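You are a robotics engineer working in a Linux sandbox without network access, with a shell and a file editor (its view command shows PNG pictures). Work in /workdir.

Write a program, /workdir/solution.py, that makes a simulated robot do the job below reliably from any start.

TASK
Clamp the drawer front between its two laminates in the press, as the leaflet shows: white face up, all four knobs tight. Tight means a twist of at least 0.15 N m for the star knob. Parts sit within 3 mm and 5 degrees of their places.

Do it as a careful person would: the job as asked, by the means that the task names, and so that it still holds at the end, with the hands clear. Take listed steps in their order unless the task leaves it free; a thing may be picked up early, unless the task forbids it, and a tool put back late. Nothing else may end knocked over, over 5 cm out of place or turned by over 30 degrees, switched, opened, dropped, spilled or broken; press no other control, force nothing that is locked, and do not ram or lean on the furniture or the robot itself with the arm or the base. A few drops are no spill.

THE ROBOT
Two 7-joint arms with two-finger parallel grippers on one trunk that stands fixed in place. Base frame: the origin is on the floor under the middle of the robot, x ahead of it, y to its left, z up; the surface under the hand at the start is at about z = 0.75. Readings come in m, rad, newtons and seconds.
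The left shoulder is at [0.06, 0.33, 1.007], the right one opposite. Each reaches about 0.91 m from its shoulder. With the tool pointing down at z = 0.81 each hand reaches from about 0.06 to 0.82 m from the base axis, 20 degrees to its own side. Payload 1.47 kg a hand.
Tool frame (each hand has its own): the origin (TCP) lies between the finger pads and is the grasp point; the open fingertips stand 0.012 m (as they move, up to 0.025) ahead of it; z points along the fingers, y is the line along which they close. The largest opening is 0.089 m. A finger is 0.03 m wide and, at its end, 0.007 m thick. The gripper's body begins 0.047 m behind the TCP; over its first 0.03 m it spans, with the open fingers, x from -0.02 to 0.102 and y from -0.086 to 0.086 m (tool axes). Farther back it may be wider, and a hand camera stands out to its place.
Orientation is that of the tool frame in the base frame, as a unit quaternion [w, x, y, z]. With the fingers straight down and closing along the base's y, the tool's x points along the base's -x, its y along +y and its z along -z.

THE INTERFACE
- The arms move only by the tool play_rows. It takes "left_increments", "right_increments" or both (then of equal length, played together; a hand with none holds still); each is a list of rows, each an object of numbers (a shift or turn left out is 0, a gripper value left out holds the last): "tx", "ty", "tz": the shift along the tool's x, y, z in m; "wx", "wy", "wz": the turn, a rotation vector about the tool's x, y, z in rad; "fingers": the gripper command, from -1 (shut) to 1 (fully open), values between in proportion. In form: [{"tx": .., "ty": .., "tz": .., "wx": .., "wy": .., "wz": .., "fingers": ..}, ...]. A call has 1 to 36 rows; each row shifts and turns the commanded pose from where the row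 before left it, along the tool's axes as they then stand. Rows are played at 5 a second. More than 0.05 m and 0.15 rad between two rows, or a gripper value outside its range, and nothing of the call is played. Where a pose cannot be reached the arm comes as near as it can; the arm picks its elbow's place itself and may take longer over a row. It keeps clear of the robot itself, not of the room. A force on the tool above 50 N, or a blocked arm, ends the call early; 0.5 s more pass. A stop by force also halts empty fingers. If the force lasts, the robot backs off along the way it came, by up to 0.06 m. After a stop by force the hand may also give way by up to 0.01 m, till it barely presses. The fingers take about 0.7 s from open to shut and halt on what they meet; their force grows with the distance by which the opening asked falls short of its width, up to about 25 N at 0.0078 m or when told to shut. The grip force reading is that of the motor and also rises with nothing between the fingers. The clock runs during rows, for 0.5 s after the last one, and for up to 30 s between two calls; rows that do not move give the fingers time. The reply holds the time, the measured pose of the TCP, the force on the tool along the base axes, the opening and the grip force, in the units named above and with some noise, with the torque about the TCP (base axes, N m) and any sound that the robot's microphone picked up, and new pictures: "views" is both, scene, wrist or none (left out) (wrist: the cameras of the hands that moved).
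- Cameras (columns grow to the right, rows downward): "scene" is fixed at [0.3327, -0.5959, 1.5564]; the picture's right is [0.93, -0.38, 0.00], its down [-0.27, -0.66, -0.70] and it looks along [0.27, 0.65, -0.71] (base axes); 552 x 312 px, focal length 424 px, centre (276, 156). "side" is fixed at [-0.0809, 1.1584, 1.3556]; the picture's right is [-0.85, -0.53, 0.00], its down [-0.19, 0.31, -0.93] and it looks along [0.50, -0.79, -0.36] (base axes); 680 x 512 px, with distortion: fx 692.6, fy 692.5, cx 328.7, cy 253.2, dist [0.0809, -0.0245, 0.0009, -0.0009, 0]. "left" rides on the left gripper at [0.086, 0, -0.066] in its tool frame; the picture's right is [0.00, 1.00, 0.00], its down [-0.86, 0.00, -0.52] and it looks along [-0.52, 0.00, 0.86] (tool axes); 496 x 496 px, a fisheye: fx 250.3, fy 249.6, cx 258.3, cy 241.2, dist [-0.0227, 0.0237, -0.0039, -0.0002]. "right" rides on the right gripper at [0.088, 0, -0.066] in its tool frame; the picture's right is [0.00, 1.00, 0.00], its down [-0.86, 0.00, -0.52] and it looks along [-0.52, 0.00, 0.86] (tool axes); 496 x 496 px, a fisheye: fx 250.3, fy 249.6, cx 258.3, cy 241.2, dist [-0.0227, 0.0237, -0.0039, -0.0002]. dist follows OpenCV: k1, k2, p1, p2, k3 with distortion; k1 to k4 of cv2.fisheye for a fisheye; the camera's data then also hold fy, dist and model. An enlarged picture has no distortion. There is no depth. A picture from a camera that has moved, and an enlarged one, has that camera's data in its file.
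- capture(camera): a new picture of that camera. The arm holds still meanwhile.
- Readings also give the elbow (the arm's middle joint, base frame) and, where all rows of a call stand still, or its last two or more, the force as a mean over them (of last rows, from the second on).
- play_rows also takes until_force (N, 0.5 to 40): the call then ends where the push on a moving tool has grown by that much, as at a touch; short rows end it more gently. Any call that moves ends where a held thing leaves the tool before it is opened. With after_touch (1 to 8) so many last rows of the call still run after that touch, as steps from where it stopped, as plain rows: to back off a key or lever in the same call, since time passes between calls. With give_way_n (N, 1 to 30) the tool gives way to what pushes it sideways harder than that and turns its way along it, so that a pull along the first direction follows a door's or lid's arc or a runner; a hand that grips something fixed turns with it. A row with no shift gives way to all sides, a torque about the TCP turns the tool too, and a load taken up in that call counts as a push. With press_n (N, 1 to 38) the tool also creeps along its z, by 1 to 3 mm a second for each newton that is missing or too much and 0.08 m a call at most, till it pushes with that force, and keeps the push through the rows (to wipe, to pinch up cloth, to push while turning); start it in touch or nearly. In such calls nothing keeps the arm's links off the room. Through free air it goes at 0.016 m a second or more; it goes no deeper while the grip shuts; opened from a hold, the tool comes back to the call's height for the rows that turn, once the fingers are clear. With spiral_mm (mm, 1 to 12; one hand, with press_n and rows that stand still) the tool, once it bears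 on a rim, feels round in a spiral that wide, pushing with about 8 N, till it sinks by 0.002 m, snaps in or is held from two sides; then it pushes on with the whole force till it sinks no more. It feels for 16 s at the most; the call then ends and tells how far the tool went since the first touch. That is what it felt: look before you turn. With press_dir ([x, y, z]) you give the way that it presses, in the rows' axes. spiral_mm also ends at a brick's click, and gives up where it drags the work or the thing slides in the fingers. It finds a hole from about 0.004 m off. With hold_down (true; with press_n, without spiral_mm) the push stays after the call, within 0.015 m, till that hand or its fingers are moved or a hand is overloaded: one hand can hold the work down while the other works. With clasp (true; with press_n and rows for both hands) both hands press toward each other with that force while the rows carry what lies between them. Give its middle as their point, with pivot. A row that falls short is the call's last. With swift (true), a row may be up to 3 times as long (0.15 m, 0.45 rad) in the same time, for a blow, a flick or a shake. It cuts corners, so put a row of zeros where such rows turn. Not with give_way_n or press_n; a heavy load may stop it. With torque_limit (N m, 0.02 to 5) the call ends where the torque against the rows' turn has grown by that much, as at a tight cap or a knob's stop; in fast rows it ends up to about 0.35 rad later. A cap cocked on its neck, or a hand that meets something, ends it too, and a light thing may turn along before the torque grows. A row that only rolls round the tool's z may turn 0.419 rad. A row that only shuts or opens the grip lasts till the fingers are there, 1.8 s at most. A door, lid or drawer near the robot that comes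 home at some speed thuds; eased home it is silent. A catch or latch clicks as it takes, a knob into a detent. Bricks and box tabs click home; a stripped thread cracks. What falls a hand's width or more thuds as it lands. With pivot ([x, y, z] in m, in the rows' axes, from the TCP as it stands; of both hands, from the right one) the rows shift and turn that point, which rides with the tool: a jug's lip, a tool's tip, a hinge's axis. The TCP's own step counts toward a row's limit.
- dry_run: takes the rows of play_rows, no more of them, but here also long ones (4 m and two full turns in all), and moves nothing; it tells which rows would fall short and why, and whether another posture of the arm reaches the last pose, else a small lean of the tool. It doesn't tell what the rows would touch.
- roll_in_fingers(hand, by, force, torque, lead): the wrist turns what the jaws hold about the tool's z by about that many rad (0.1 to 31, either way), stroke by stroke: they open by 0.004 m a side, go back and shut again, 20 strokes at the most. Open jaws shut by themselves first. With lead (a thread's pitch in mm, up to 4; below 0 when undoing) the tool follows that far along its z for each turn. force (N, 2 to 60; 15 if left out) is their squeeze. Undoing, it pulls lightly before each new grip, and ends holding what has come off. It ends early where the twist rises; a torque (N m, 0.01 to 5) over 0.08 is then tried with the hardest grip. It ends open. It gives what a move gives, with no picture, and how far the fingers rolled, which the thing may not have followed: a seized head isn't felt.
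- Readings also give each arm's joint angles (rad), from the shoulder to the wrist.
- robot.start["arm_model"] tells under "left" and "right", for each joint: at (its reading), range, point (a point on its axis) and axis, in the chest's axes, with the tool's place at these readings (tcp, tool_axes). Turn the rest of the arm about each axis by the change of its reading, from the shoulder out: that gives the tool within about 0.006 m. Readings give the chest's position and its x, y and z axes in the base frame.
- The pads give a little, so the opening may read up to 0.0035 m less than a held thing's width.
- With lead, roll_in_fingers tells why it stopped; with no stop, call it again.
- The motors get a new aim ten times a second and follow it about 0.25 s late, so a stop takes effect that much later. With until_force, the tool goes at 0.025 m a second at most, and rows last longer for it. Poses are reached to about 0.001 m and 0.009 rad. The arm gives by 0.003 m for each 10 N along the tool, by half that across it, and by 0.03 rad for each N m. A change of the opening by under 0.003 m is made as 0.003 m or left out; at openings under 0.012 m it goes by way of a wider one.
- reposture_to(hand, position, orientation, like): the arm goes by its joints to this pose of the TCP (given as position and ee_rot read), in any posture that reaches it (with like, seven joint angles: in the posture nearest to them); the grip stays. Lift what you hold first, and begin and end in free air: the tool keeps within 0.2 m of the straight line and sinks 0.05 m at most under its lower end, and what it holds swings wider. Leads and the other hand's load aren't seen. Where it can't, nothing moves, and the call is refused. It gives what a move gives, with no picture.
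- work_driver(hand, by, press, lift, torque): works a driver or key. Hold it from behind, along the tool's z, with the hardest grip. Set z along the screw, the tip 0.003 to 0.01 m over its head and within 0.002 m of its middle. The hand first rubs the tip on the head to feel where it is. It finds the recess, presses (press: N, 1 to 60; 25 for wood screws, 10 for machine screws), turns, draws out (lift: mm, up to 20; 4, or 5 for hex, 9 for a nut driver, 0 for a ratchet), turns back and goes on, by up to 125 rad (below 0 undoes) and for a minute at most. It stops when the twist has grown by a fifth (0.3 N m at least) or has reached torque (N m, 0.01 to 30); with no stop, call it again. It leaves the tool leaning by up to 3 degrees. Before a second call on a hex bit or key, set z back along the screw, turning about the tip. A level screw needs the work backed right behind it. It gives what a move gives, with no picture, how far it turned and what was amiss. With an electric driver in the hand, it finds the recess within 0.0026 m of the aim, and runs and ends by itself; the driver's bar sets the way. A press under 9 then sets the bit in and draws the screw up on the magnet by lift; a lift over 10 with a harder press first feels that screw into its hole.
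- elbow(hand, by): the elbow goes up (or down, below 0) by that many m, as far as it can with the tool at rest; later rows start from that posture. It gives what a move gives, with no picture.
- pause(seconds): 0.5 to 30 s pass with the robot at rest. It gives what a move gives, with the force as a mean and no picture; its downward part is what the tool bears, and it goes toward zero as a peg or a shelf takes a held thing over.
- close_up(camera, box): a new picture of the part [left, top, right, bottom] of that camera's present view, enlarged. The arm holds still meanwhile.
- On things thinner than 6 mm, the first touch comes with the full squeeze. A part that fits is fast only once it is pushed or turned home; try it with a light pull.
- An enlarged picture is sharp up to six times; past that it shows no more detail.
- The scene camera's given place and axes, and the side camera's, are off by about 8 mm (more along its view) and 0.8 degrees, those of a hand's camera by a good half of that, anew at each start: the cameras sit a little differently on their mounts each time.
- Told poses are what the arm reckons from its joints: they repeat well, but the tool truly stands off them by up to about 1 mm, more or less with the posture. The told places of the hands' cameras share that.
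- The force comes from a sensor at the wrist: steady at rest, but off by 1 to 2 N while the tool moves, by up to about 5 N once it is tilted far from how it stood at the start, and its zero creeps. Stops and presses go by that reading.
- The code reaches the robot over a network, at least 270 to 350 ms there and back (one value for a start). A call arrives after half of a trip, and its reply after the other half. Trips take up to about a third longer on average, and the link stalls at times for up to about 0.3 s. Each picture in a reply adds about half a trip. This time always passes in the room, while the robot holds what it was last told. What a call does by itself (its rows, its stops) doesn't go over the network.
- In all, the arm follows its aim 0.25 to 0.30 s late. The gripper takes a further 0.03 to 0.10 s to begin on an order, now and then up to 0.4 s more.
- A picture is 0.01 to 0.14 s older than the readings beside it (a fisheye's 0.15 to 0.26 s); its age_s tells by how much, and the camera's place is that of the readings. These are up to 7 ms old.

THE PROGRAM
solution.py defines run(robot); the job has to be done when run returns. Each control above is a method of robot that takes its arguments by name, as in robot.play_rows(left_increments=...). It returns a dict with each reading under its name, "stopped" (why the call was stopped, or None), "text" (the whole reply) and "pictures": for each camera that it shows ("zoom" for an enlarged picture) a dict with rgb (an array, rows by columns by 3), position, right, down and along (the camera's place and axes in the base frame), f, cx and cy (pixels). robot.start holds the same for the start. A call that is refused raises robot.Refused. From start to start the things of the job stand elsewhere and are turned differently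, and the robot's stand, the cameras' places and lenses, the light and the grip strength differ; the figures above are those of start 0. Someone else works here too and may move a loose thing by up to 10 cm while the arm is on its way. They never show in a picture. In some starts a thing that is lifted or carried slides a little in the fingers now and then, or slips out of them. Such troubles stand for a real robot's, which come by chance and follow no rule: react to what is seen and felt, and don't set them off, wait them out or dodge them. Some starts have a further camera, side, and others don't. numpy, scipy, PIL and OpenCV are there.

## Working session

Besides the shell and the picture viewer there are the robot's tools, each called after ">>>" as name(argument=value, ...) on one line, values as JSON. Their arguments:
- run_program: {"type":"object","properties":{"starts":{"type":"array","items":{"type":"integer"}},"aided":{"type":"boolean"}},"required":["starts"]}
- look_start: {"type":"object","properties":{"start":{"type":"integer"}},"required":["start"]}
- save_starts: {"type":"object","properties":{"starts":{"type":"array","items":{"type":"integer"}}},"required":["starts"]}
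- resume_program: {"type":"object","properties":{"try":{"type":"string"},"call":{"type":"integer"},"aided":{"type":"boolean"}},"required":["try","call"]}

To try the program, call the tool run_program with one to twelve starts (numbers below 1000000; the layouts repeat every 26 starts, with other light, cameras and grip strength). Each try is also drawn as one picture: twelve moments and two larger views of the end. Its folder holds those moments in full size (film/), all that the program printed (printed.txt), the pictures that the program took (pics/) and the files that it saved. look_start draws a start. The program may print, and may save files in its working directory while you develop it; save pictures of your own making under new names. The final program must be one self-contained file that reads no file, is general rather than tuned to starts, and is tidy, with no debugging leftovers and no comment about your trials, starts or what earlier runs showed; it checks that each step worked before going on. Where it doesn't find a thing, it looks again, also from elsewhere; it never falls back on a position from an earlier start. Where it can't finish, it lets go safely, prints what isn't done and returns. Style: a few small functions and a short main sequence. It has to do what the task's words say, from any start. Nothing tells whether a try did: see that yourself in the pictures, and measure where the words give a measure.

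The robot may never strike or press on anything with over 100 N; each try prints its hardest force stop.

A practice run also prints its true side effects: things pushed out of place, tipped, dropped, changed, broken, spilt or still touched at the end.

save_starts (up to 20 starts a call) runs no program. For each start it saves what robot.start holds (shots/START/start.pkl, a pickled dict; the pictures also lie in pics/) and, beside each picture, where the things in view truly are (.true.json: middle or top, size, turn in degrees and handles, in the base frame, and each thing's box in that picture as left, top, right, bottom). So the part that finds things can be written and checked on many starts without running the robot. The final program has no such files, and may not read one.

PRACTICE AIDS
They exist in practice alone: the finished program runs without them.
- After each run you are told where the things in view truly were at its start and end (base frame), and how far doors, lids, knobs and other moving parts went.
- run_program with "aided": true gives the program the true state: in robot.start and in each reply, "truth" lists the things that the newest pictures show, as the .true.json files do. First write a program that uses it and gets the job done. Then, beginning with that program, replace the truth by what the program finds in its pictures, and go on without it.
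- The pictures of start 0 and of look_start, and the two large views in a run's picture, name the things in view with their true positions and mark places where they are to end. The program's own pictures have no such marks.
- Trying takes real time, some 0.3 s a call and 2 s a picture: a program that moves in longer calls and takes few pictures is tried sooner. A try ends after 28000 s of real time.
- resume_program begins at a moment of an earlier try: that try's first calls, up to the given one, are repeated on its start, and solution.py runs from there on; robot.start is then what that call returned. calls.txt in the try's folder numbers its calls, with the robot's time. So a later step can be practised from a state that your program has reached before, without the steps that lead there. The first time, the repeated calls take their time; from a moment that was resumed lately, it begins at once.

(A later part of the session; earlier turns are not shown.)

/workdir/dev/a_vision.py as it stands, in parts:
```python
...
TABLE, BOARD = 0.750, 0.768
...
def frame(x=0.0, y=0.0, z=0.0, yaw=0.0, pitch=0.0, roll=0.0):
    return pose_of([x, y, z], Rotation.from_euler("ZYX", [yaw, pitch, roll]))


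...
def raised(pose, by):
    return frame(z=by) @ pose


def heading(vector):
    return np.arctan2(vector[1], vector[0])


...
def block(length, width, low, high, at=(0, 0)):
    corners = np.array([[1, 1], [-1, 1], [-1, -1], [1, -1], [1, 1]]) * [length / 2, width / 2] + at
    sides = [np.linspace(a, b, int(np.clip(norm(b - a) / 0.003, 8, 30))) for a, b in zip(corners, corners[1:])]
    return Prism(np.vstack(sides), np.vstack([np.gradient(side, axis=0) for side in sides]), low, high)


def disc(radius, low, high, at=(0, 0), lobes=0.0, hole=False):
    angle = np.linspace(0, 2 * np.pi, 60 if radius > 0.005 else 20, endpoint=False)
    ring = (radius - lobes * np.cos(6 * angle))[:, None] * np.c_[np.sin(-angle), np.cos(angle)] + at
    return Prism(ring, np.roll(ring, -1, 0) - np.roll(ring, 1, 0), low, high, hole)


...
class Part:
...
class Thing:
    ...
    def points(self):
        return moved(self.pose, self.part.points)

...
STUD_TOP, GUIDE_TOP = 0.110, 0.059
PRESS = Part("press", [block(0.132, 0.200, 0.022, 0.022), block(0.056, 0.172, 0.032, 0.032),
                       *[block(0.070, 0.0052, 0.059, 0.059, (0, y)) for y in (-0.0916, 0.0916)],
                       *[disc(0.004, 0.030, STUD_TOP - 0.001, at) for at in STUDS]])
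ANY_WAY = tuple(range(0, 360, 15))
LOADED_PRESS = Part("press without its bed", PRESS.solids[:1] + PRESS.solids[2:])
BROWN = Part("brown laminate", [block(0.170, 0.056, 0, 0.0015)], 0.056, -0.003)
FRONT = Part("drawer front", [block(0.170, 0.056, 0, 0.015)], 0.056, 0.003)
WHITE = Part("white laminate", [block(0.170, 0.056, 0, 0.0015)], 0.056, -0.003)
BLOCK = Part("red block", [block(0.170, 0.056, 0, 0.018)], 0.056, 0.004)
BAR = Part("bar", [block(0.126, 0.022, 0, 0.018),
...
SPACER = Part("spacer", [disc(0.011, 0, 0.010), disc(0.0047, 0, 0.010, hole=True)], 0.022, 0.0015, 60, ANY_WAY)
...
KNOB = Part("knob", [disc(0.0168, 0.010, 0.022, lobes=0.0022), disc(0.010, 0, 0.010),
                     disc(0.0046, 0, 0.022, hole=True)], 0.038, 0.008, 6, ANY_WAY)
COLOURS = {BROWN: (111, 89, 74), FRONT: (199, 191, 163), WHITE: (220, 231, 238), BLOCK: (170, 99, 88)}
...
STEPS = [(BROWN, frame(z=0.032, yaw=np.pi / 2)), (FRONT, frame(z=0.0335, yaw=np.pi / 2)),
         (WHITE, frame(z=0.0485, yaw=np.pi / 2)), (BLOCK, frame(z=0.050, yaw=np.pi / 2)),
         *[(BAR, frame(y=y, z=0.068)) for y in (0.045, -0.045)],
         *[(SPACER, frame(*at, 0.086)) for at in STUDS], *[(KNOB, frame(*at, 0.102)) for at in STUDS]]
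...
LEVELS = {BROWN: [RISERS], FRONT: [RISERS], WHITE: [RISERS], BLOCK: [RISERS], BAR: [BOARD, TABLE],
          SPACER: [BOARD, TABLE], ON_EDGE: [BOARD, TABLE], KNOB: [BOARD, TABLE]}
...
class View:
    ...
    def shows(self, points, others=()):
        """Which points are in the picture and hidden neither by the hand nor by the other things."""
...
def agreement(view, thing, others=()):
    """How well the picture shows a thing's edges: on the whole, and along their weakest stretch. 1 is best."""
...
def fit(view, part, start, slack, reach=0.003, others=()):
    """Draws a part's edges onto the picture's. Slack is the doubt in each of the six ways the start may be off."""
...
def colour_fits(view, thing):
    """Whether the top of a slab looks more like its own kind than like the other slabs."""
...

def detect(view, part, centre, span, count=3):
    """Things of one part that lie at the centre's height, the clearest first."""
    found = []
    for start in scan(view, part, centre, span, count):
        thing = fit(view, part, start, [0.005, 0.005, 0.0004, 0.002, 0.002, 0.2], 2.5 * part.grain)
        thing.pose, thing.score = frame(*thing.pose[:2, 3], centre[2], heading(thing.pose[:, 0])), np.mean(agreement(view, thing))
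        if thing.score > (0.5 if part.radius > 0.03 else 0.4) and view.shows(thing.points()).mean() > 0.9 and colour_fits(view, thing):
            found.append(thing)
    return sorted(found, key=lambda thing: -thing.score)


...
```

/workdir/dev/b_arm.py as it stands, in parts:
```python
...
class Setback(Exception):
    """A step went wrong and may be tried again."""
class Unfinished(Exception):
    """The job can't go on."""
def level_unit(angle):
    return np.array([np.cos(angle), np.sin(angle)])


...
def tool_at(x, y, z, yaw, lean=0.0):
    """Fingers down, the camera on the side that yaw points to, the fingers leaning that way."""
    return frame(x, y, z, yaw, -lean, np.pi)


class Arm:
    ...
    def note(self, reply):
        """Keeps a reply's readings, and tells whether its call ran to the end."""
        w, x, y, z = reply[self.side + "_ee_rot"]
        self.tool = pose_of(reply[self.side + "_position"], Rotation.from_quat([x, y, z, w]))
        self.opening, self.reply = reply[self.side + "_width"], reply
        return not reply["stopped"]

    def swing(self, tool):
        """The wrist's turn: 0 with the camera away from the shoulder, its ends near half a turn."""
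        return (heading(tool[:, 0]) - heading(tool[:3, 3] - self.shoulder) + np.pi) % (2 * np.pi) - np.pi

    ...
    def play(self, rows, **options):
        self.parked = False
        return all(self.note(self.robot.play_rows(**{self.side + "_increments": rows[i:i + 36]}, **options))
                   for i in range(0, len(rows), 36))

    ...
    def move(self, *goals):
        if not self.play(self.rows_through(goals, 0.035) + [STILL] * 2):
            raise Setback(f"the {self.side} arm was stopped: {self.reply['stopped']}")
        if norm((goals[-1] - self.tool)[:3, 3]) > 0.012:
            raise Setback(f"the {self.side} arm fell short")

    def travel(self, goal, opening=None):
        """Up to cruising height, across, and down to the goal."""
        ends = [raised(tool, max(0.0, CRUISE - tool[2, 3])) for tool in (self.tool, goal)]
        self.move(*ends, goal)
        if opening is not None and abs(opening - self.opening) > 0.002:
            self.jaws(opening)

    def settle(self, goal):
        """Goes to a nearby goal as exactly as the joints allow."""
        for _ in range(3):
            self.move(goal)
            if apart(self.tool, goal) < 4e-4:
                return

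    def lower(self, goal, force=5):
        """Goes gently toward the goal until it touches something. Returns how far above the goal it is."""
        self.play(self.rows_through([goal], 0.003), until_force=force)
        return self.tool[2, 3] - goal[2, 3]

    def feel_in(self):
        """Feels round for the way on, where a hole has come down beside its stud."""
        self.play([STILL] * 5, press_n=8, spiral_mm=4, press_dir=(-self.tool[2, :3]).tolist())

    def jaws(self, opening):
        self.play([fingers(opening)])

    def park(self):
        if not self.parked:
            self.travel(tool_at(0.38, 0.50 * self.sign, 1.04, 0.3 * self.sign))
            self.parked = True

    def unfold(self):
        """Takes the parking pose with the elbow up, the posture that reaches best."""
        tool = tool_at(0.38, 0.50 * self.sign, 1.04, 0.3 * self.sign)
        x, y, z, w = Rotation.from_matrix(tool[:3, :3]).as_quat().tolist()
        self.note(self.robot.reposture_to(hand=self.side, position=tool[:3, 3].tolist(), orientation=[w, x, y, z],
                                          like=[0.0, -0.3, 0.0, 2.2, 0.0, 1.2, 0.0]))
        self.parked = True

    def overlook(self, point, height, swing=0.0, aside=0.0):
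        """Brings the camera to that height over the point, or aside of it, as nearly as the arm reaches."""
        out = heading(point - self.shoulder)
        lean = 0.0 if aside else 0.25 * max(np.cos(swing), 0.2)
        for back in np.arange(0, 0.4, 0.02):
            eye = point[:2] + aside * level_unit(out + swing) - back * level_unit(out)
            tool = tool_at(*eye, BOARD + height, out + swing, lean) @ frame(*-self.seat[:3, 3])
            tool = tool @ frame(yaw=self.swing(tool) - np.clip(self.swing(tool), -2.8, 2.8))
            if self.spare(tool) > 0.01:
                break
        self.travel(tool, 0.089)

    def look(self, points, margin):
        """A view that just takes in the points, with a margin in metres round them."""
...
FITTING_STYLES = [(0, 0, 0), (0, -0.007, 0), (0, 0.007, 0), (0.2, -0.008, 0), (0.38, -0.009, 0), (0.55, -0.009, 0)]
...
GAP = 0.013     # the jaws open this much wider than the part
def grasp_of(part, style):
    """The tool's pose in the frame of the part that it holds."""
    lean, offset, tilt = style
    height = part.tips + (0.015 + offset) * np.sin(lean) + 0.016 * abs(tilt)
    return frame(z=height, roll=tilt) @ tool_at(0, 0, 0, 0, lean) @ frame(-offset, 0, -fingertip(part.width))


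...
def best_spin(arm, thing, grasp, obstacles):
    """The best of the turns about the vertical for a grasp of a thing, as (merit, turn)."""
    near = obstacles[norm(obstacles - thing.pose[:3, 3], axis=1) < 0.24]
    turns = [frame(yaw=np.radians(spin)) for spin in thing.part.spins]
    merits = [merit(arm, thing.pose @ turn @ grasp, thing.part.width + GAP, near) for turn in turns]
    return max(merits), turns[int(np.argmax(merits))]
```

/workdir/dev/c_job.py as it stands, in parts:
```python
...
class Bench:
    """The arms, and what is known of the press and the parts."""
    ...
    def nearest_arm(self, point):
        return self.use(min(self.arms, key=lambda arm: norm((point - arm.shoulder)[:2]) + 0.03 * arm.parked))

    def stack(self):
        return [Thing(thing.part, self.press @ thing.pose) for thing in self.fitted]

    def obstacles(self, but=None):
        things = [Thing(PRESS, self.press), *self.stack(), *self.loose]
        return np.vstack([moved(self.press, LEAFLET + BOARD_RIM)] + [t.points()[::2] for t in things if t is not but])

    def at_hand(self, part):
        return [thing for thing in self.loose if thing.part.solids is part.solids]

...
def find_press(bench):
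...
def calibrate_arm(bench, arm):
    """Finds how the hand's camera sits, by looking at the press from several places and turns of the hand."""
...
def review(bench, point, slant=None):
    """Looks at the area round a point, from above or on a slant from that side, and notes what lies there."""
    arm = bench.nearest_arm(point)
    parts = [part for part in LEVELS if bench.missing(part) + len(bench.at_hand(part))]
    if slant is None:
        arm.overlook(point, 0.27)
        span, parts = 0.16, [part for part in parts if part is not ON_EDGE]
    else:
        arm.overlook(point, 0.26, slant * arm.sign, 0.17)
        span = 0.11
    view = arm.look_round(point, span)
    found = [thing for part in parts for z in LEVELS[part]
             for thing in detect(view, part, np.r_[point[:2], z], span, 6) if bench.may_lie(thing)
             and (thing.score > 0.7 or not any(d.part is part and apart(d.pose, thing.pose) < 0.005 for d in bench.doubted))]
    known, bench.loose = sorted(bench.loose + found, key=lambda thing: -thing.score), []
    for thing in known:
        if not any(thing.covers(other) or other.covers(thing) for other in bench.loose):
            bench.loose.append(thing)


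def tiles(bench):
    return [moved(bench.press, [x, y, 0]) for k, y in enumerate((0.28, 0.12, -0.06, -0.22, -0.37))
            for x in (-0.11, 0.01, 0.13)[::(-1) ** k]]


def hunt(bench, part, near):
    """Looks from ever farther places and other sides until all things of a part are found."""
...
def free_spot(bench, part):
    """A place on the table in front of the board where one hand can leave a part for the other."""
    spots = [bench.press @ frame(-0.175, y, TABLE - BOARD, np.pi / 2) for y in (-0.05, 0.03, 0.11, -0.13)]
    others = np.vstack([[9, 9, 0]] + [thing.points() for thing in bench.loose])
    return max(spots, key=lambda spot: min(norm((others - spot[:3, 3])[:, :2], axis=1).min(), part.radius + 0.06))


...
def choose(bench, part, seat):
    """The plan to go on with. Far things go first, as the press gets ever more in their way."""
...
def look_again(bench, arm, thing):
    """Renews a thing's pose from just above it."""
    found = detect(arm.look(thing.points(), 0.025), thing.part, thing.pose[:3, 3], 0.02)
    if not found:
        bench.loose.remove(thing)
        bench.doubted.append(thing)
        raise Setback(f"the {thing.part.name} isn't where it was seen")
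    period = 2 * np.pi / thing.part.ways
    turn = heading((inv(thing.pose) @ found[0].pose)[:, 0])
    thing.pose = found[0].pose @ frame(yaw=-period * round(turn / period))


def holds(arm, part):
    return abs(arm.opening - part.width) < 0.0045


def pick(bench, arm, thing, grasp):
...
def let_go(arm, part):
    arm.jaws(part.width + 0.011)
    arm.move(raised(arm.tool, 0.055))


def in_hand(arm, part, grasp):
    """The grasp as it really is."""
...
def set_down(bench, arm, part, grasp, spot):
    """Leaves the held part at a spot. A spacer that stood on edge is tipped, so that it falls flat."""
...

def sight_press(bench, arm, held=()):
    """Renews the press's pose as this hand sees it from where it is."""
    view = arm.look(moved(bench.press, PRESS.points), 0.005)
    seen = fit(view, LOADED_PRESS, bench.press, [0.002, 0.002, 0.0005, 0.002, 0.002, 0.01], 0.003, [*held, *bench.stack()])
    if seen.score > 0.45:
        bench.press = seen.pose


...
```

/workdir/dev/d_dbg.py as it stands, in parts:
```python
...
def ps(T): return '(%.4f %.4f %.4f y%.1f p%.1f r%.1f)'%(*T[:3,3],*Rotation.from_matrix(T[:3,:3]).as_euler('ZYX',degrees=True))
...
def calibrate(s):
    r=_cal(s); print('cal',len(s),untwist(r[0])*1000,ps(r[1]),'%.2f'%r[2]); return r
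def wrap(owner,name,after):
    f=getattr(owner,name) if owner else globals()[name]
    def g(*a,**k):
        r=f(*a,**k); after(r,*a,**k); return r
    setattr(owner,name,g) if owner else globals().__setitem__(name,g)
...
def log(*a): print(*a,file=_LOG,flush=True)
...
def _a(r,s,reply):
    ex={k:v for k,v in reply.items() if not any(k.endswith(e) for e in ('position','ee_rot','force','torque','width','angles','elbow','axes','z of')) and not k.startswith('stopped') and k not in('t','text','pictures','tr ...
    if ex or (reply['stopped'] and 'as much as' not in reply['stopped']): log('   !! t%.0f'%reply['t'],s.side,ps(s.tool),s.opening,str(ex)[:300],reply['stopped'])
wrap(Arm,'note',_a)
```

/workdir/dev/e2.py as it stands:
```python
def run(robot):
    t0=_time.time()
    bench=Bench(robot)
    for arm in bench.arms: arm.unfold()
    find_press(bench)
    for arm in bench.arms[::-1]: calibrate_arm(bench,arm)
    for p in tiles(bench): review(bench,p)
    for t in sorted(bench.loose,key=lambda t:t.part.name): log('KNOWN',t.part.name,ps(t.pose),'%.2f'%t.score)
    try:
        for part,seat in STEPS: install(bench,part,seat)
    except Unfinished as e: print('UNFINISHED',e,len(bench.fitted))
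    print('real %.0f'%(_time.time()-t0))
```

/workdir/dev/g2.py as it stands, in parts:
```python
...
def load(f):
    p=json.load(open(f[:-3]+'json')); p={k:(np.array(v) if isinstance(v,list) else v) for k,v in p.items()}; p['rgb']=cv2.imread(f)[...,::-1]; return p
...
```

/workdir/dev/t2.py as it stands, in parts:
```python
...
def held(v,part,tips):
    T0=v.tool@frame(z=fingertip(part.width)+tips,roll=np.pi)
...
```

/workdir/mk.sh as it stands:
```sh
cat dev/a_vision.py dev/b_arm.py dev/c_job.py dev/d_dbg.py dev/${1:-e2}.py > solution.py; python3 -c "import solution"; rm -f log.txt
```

View /workdir/v/m1.png

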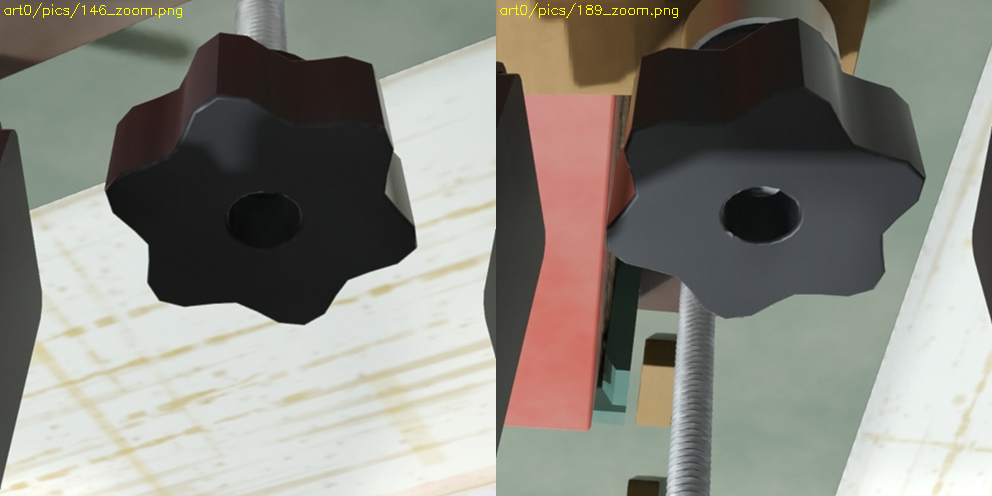

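```bash
cd /workdir && python3 - <<'E'
s=open('dev/a_vision.py').read()
s=s.replace('''ANY_WAY = tuple(range(0, 360, 15))
LOADED_PRESS = Part("press without its bed", PRESS.solids[:1] + PRESS.solids[2:])
''','''LOADED_PRESS = Part("press without its bed", PRESS.solids[:1] + PRESS.solids[2:])
STUD = Part("stud", [disc(0.004, 0.097, STUD_TOP - 0.001), disc(0.003, STUD_TOP, STUD_TOP)])
KIT_BOARD = Part("board", [block(0.49, 0.74, TABLE - BOARD, 0, (0.125, 0))])
ANY_WAY = tuple(range(0, 360, 15))
''')
s=s.replace('''def detect(view, part, centre, span, count=3):''','''def detect(view, part, centre, span, count, others):''')
s=s.replace('''0.002, 0.002, 0.2], 2.5 * part.grain)
        thing.pose, thing.score = frame(*thing.pose[:2, 3], centre[2], heading(thing.pose[:, 0])), np.mean(agreement(view, thing))
''','''0.002, 0.002, 0.2], 2.5 * part.grain, others)
        thing.pose = frame(*thing.pose[:2, 3], centre[2], heading(thing.pose[:, 0]))
        thing.score = np.mean(agreement(view, thing, others))
''')
s=s.replace("view.shows(thing.points()).mean() > 0.9 and colour_fits(view, thing):","view.shows(thing.points()).mean() > 0.9 and view.shows(thing.points(), others).mean() > 0.5 and colour_fits(view, thing):")
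open('dev/a_vision.py','w').write(s)

s=open('dev/b_arm.py').read()
s=s.replace('''        """Up to cruising height, across, and down to the goal."""
''','''        """Up to cruising height, across, and down to the goal."""
        turn, lift = self.reply[self.side + "_joint angles"][:2]
        if (lift < 0.05 or abs(turn) > 1.7) and norm((goal[:3, 3] - self.shoulder)[:2]) > 0.48:
            self.unfold(heading(goal[:3, 3] - self.shoulder), self.swing(goal))
''')
a=s.index('    def unfold(self):'); b=s.index('    def overlook(')
s=s[:a]+'''    def unfold(self, out, swing=0.0):
        """Brings the elbow up and ahead, high over the bench: a folded arm would wind up on reaching out."""
        self.move(raised(self.tool, max(0.0, 1.01 - self.tool[2, 3])))
        tool = tool_at(*self.shoulder[:2] + 0.51 * level_unit(out), 1.03, out + np.clip(swing, -2.5, 2.5))
        x, y, z, w = Rotation.from_matrix(tool[:3, :3]).as_quat().tolist()
        try:
            reply = self.robot.reposture_to(hand=self.side, position=tool[:3, 3].tolist(), orientation=[w, x, y, z],
                                            like=[0.0, 0.3, 0.0, 1.8, 0.0, 1.2, float(swing * self.sign)])
        except self.robot.Refused:
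            return
        if not self.note(reply):
            raise Setback(f"the {self.side} arm was stopped: {reply['stopped']}")

'''+s[b:]
open('dev/b_arm.py','w').write(s)

s=open('dev/c_job.py').read()
s=s.replace('''    def obstacles(self, but=None):''','''    def screens(self):
        """The things that may hide a loose part."""
        return [Thing(KIT_BOARD, self.press), *self.stack()]

    def obstacles(self, but=None):''')
s=s.replace("span, 6) if bench.may_lie","span, 6, bench.screens()) if bench.may_lie")
s=s.replace("thing.pose[:3, 3], 0.02)","thing.pose[:3, 3], 0.02, 3, bench.screens())")
a=s.index('def sight_press(')
s=s[:a]+'''def sight_press(bench, arm, held, seat):
    """The press's pose as this hand sees it from where it is; judged by the one stud that a ring goes on."""
    mark = Thing(STUD, bench.press @ frame(*seat[:2, 3])) if held.part in (SPACER, KNOB) else Thing(LOADED_PRESS, bench.press)
    view = arm.look(mark.points(), 0.008)
    seen = fit(view, mark.part, mark.pose, [0.002, 0.002, 0.0003, 0.002, 0.002, 0.01], 0.003, [held, *bench.stack()])
    return seen.pose @ inv(mark.pose) @ bench.press if seen.score > 0.45 else bench.press


def seat_by_feel(arm, part, goal, entry):
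    """Lowers the held part to its goal, which lies that far under the way in. Tells whether it got there."""
    for _ in range(3):
        short = arm.lower(raised(goal, -0.002)) - 0.002
        if short > entry - 0.003 and part not in COLOURS:
            arm.feel_in()
            short = arm.tool[2, 3] - goal[2, 3]
        if short < 0.003 + max(0.0, -1.5 * part.tips):
            return True
        goal[:2, 3] = arm.tool[:2, 3]
    return False


def insert(bench, arm, part, grasp, seat):
    """Puts the held part into its seat, given in the press's frame, and lets go of it there."""
    seat = seat @ best_spin(arm, Thing(part, bench.press @ seat), grasp, bench.obstacles())[1]
    entry = (GUIDE_TOP if part in COLOURS else STUD_TOP) - seat[2, 3]
    for _ in range(3):
        arm.travel(raised(bench.press @ seat @ grasp, STUD_TOP + (0.028 if part in (SPACER, KNOB) else 0.016) - seat[2, 3]))
        grasp = in_hand(arm, part, grasp)
        goal = sight_press(bench, arm, Thing(part, arm.tool @ inv(grasp)), seat) @ seat @ grasp
        arm.move(raised(goal, entry + 0.012))
        arm.settle(raised(goal, entry + 0.004))
        if seat_by_feel(arm, part, goal, entry):
            let_go(arm, part)
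            return seat
    raise Setback(f"the {part.name} doesn't go down to its seat")


def confirm(bench, arm, part, seat):
    """Checks by eye that a part lies in its seat, and notes it as fitted."""
    meant = Thing(part, bench.press @ seat)
    view = arm.look(meant.points(), 0.012)
    seen = fit(view, part, meant.pose, [0.002, 0.002, 0.001, 0.01, 0.01, 0.1], 0.002, [Thing(PRESS, bench.press)])
    if seen.score < 0.5 or norm((seen.pose - meant.pose)[:3, 3]) > 0.003 or not colour_fits(view, seen):
        raise Setback(f"the {part.name} isn't seen in its seat")
    bench.fitted.append(Thing(part, seat))


def install(bench, part, seat):
    near = np.mean([thing.pose[:3, 3] for thing in bench.at_hand(part)] or [bench.press[:3, 3]], axis=0)
    for _ in range(6):
        try:
            hunt(bench, part, near)
            plan = choose(bench, part, seat)
            arm, thing, grasp, direct = plan.arm, plan.thing, plan.grasp, plan.direct
            near = thing.pose[:3, 3]
            pick(bench, arm, thing, grasp)
            if direct:
                confirm(bench, arm, part, insert(bench, arm, part, grasp, seat))
                return
            set_down(bench, arm, thing.part, grasp, free_spot(bench, part))
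        except Setback as setback:
            print(f"Trying again: {setback}.")
            if "where it was seen" not in str(setback):
                raise Unfinished(str(setback))
    raise Unfinished(f"the {part.name} couldn't be fitted")


# ---------------------------------------------------------------- tightening

SWEEP, TIGHT = 2.4, 0.33


def take_knob(bench, knob):
    """Brings an open hand down round a knob that sits on its stud, with the wrist wound back."""
    point = (bench.press @ knob.pose)[:3, 3]
    arm = bench.nearest_arm(point)
    tool = frame(*point, heading(point - arm.shoulder) + SWEEP) @ grasp_of(KNOB, FITTING_STYLES[0])
    arm.travel(raised(tool, 0.025), KNOB.width + GAP)
    arm.settle(raised(tool, 0.02))
    if arm.lower(tool) > 0.003:
        raise Setback("the fingers met something on their way to a knob")
    return arm


def turn_knob(bench, knob, strokes, step, torque):
    """Turns a knob down in strokes of twelve steps till it resists with that torque. Returns the angle, or None."""
    arm, turned, tight = take_knob(bench, knob), 0.0, False
    for _ in range(strokes):
        arm.jaws(KNOB.width - 0.009)
        if not holds(arm, KNOB):
            raise Setback("a knob isn't on its stud")
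        start = arm.swing(arm.tool)
        tight = not arm.play([{"tz": 0.0024 * step}] + [{"wz": step}] * 12, torque_limit=torque)
        turned += start - arm.swing(arm.tool)
        arm.jaws(KNOB.width + GAP)
        if tight:
            break
        arm.play([{"wz": -step}] * 12)
    knob.pose = raised(knob.pose, -0.00125 * turned / (2 * np.pi))
    arm.move(raised(arm.tool, 0.03))
    return turned if tight else None


def tighten(bench):
    """Runs the knobs down evenly, so that the bars stay level, and tightens them crosswise till none gives."""
    knobs = [bench.fitted[i] for i in (-4, -1, -3, -2)]
    for strokes in (7, 3):
        for knob in knobs:
            turn_knob(bench, knob, strokes, 2 * SWEEP / 12, 0.15)
    for _ in range(4):
        angles = [turn_knob(bench, knob, 3, 0.08, TIGHT) for knob in knobs]
        if all(angle is not None and angle < 0.6 for angle in angles):
            return
    raise Unfinished("the knobs don't all hold their twist")
'''
open('dev/c_job.py','w').write(s)
s=open('dev/d_dbg.py').read()
s=s.replace("and 'as much as' not in reply['stopped']","and 'as much as' not in reply['stopped'] and 'torque grew' not in reply['stopped']")
s+='''wrap(None,'turn_knob',lambda r,b,k,*a:log('TURN',k.pose[:3,3],a,r,'t%.0f'%max(x.reply['t'] for x in b.arms)))
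wrap(Arm,'unfold',lambda r,s,*a:log('   unfold',s.side,a,s.reply[s.side+'_joint angles']))
def save_state(bench,name):
    L=lambda ts:[(t.part.name,t.pose,t.score) for t in ts]
    _pk.dump(dict(press=bench.press,loose=L(bench.loose),fitted=L(bench.fitted),arms=[(a.lens,a.seat,a.mount,a.parked) for a in bench.arms],t=max(a.reply['t'] for a in bench.arms)),open(name+'.pkl','wb'))
def load_state(robot,path):
    d=_pk.load(open('/workdir/runs/'+path+'.pkl','rb')); P={p.name:p for p in LEVELS}
    robot.start['pictures']={'left':d['arms'][0][0],'right':d['arms'][1][0]}
    b=Bench(robot); b.press=d['press']; b.loose,b.fitted=[[Thing(P[n],p,s) for n,p,s in d[k]] for k in('loose','fitted')]
    for a,x in zip(b.arms,d['arms']): a.lens,a.seat,a.mount,a.parked=x
    return b
'''
open('dev/d_dbg.py','w').write(s)
open('dev/e2.py','w').write('''def run(robot):
    t0=_time.time()
    bench=Bench(robot)
    for arm in bench.arms: arm.unfold(0.3*arm.sign); arm.park()
    find_press(bench)
    for arm in bench.arms[::-1]: calibrate_arm(bench,arm)
    for p in tiles(bench): review(bench,p)
    for t in sorted(bench.loose,key=lambda t:t.part.name): log('KNOWN',t.part.name,ps(t.pose),'%.2f'%t.score)
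    try:
        for part,seat in STEPS: save_state(bench,'s%d'%len(bench.fitted)); install(bench,part,seat)
        save_state(bench,'s14')
    except (Unfinished,Setback) as e: print('UNFINISHED',e,len(bench.fitted)); save_state(bench,'end')
    print('real %.0f'%(_time.time()-t0))
''')
E
sed -i "s/r=_cal(s); print('cal'/r=_cal(s); log('cal'/" dev/d_dbg.py; sh mk.sh e2
```

```text
(no output)
```

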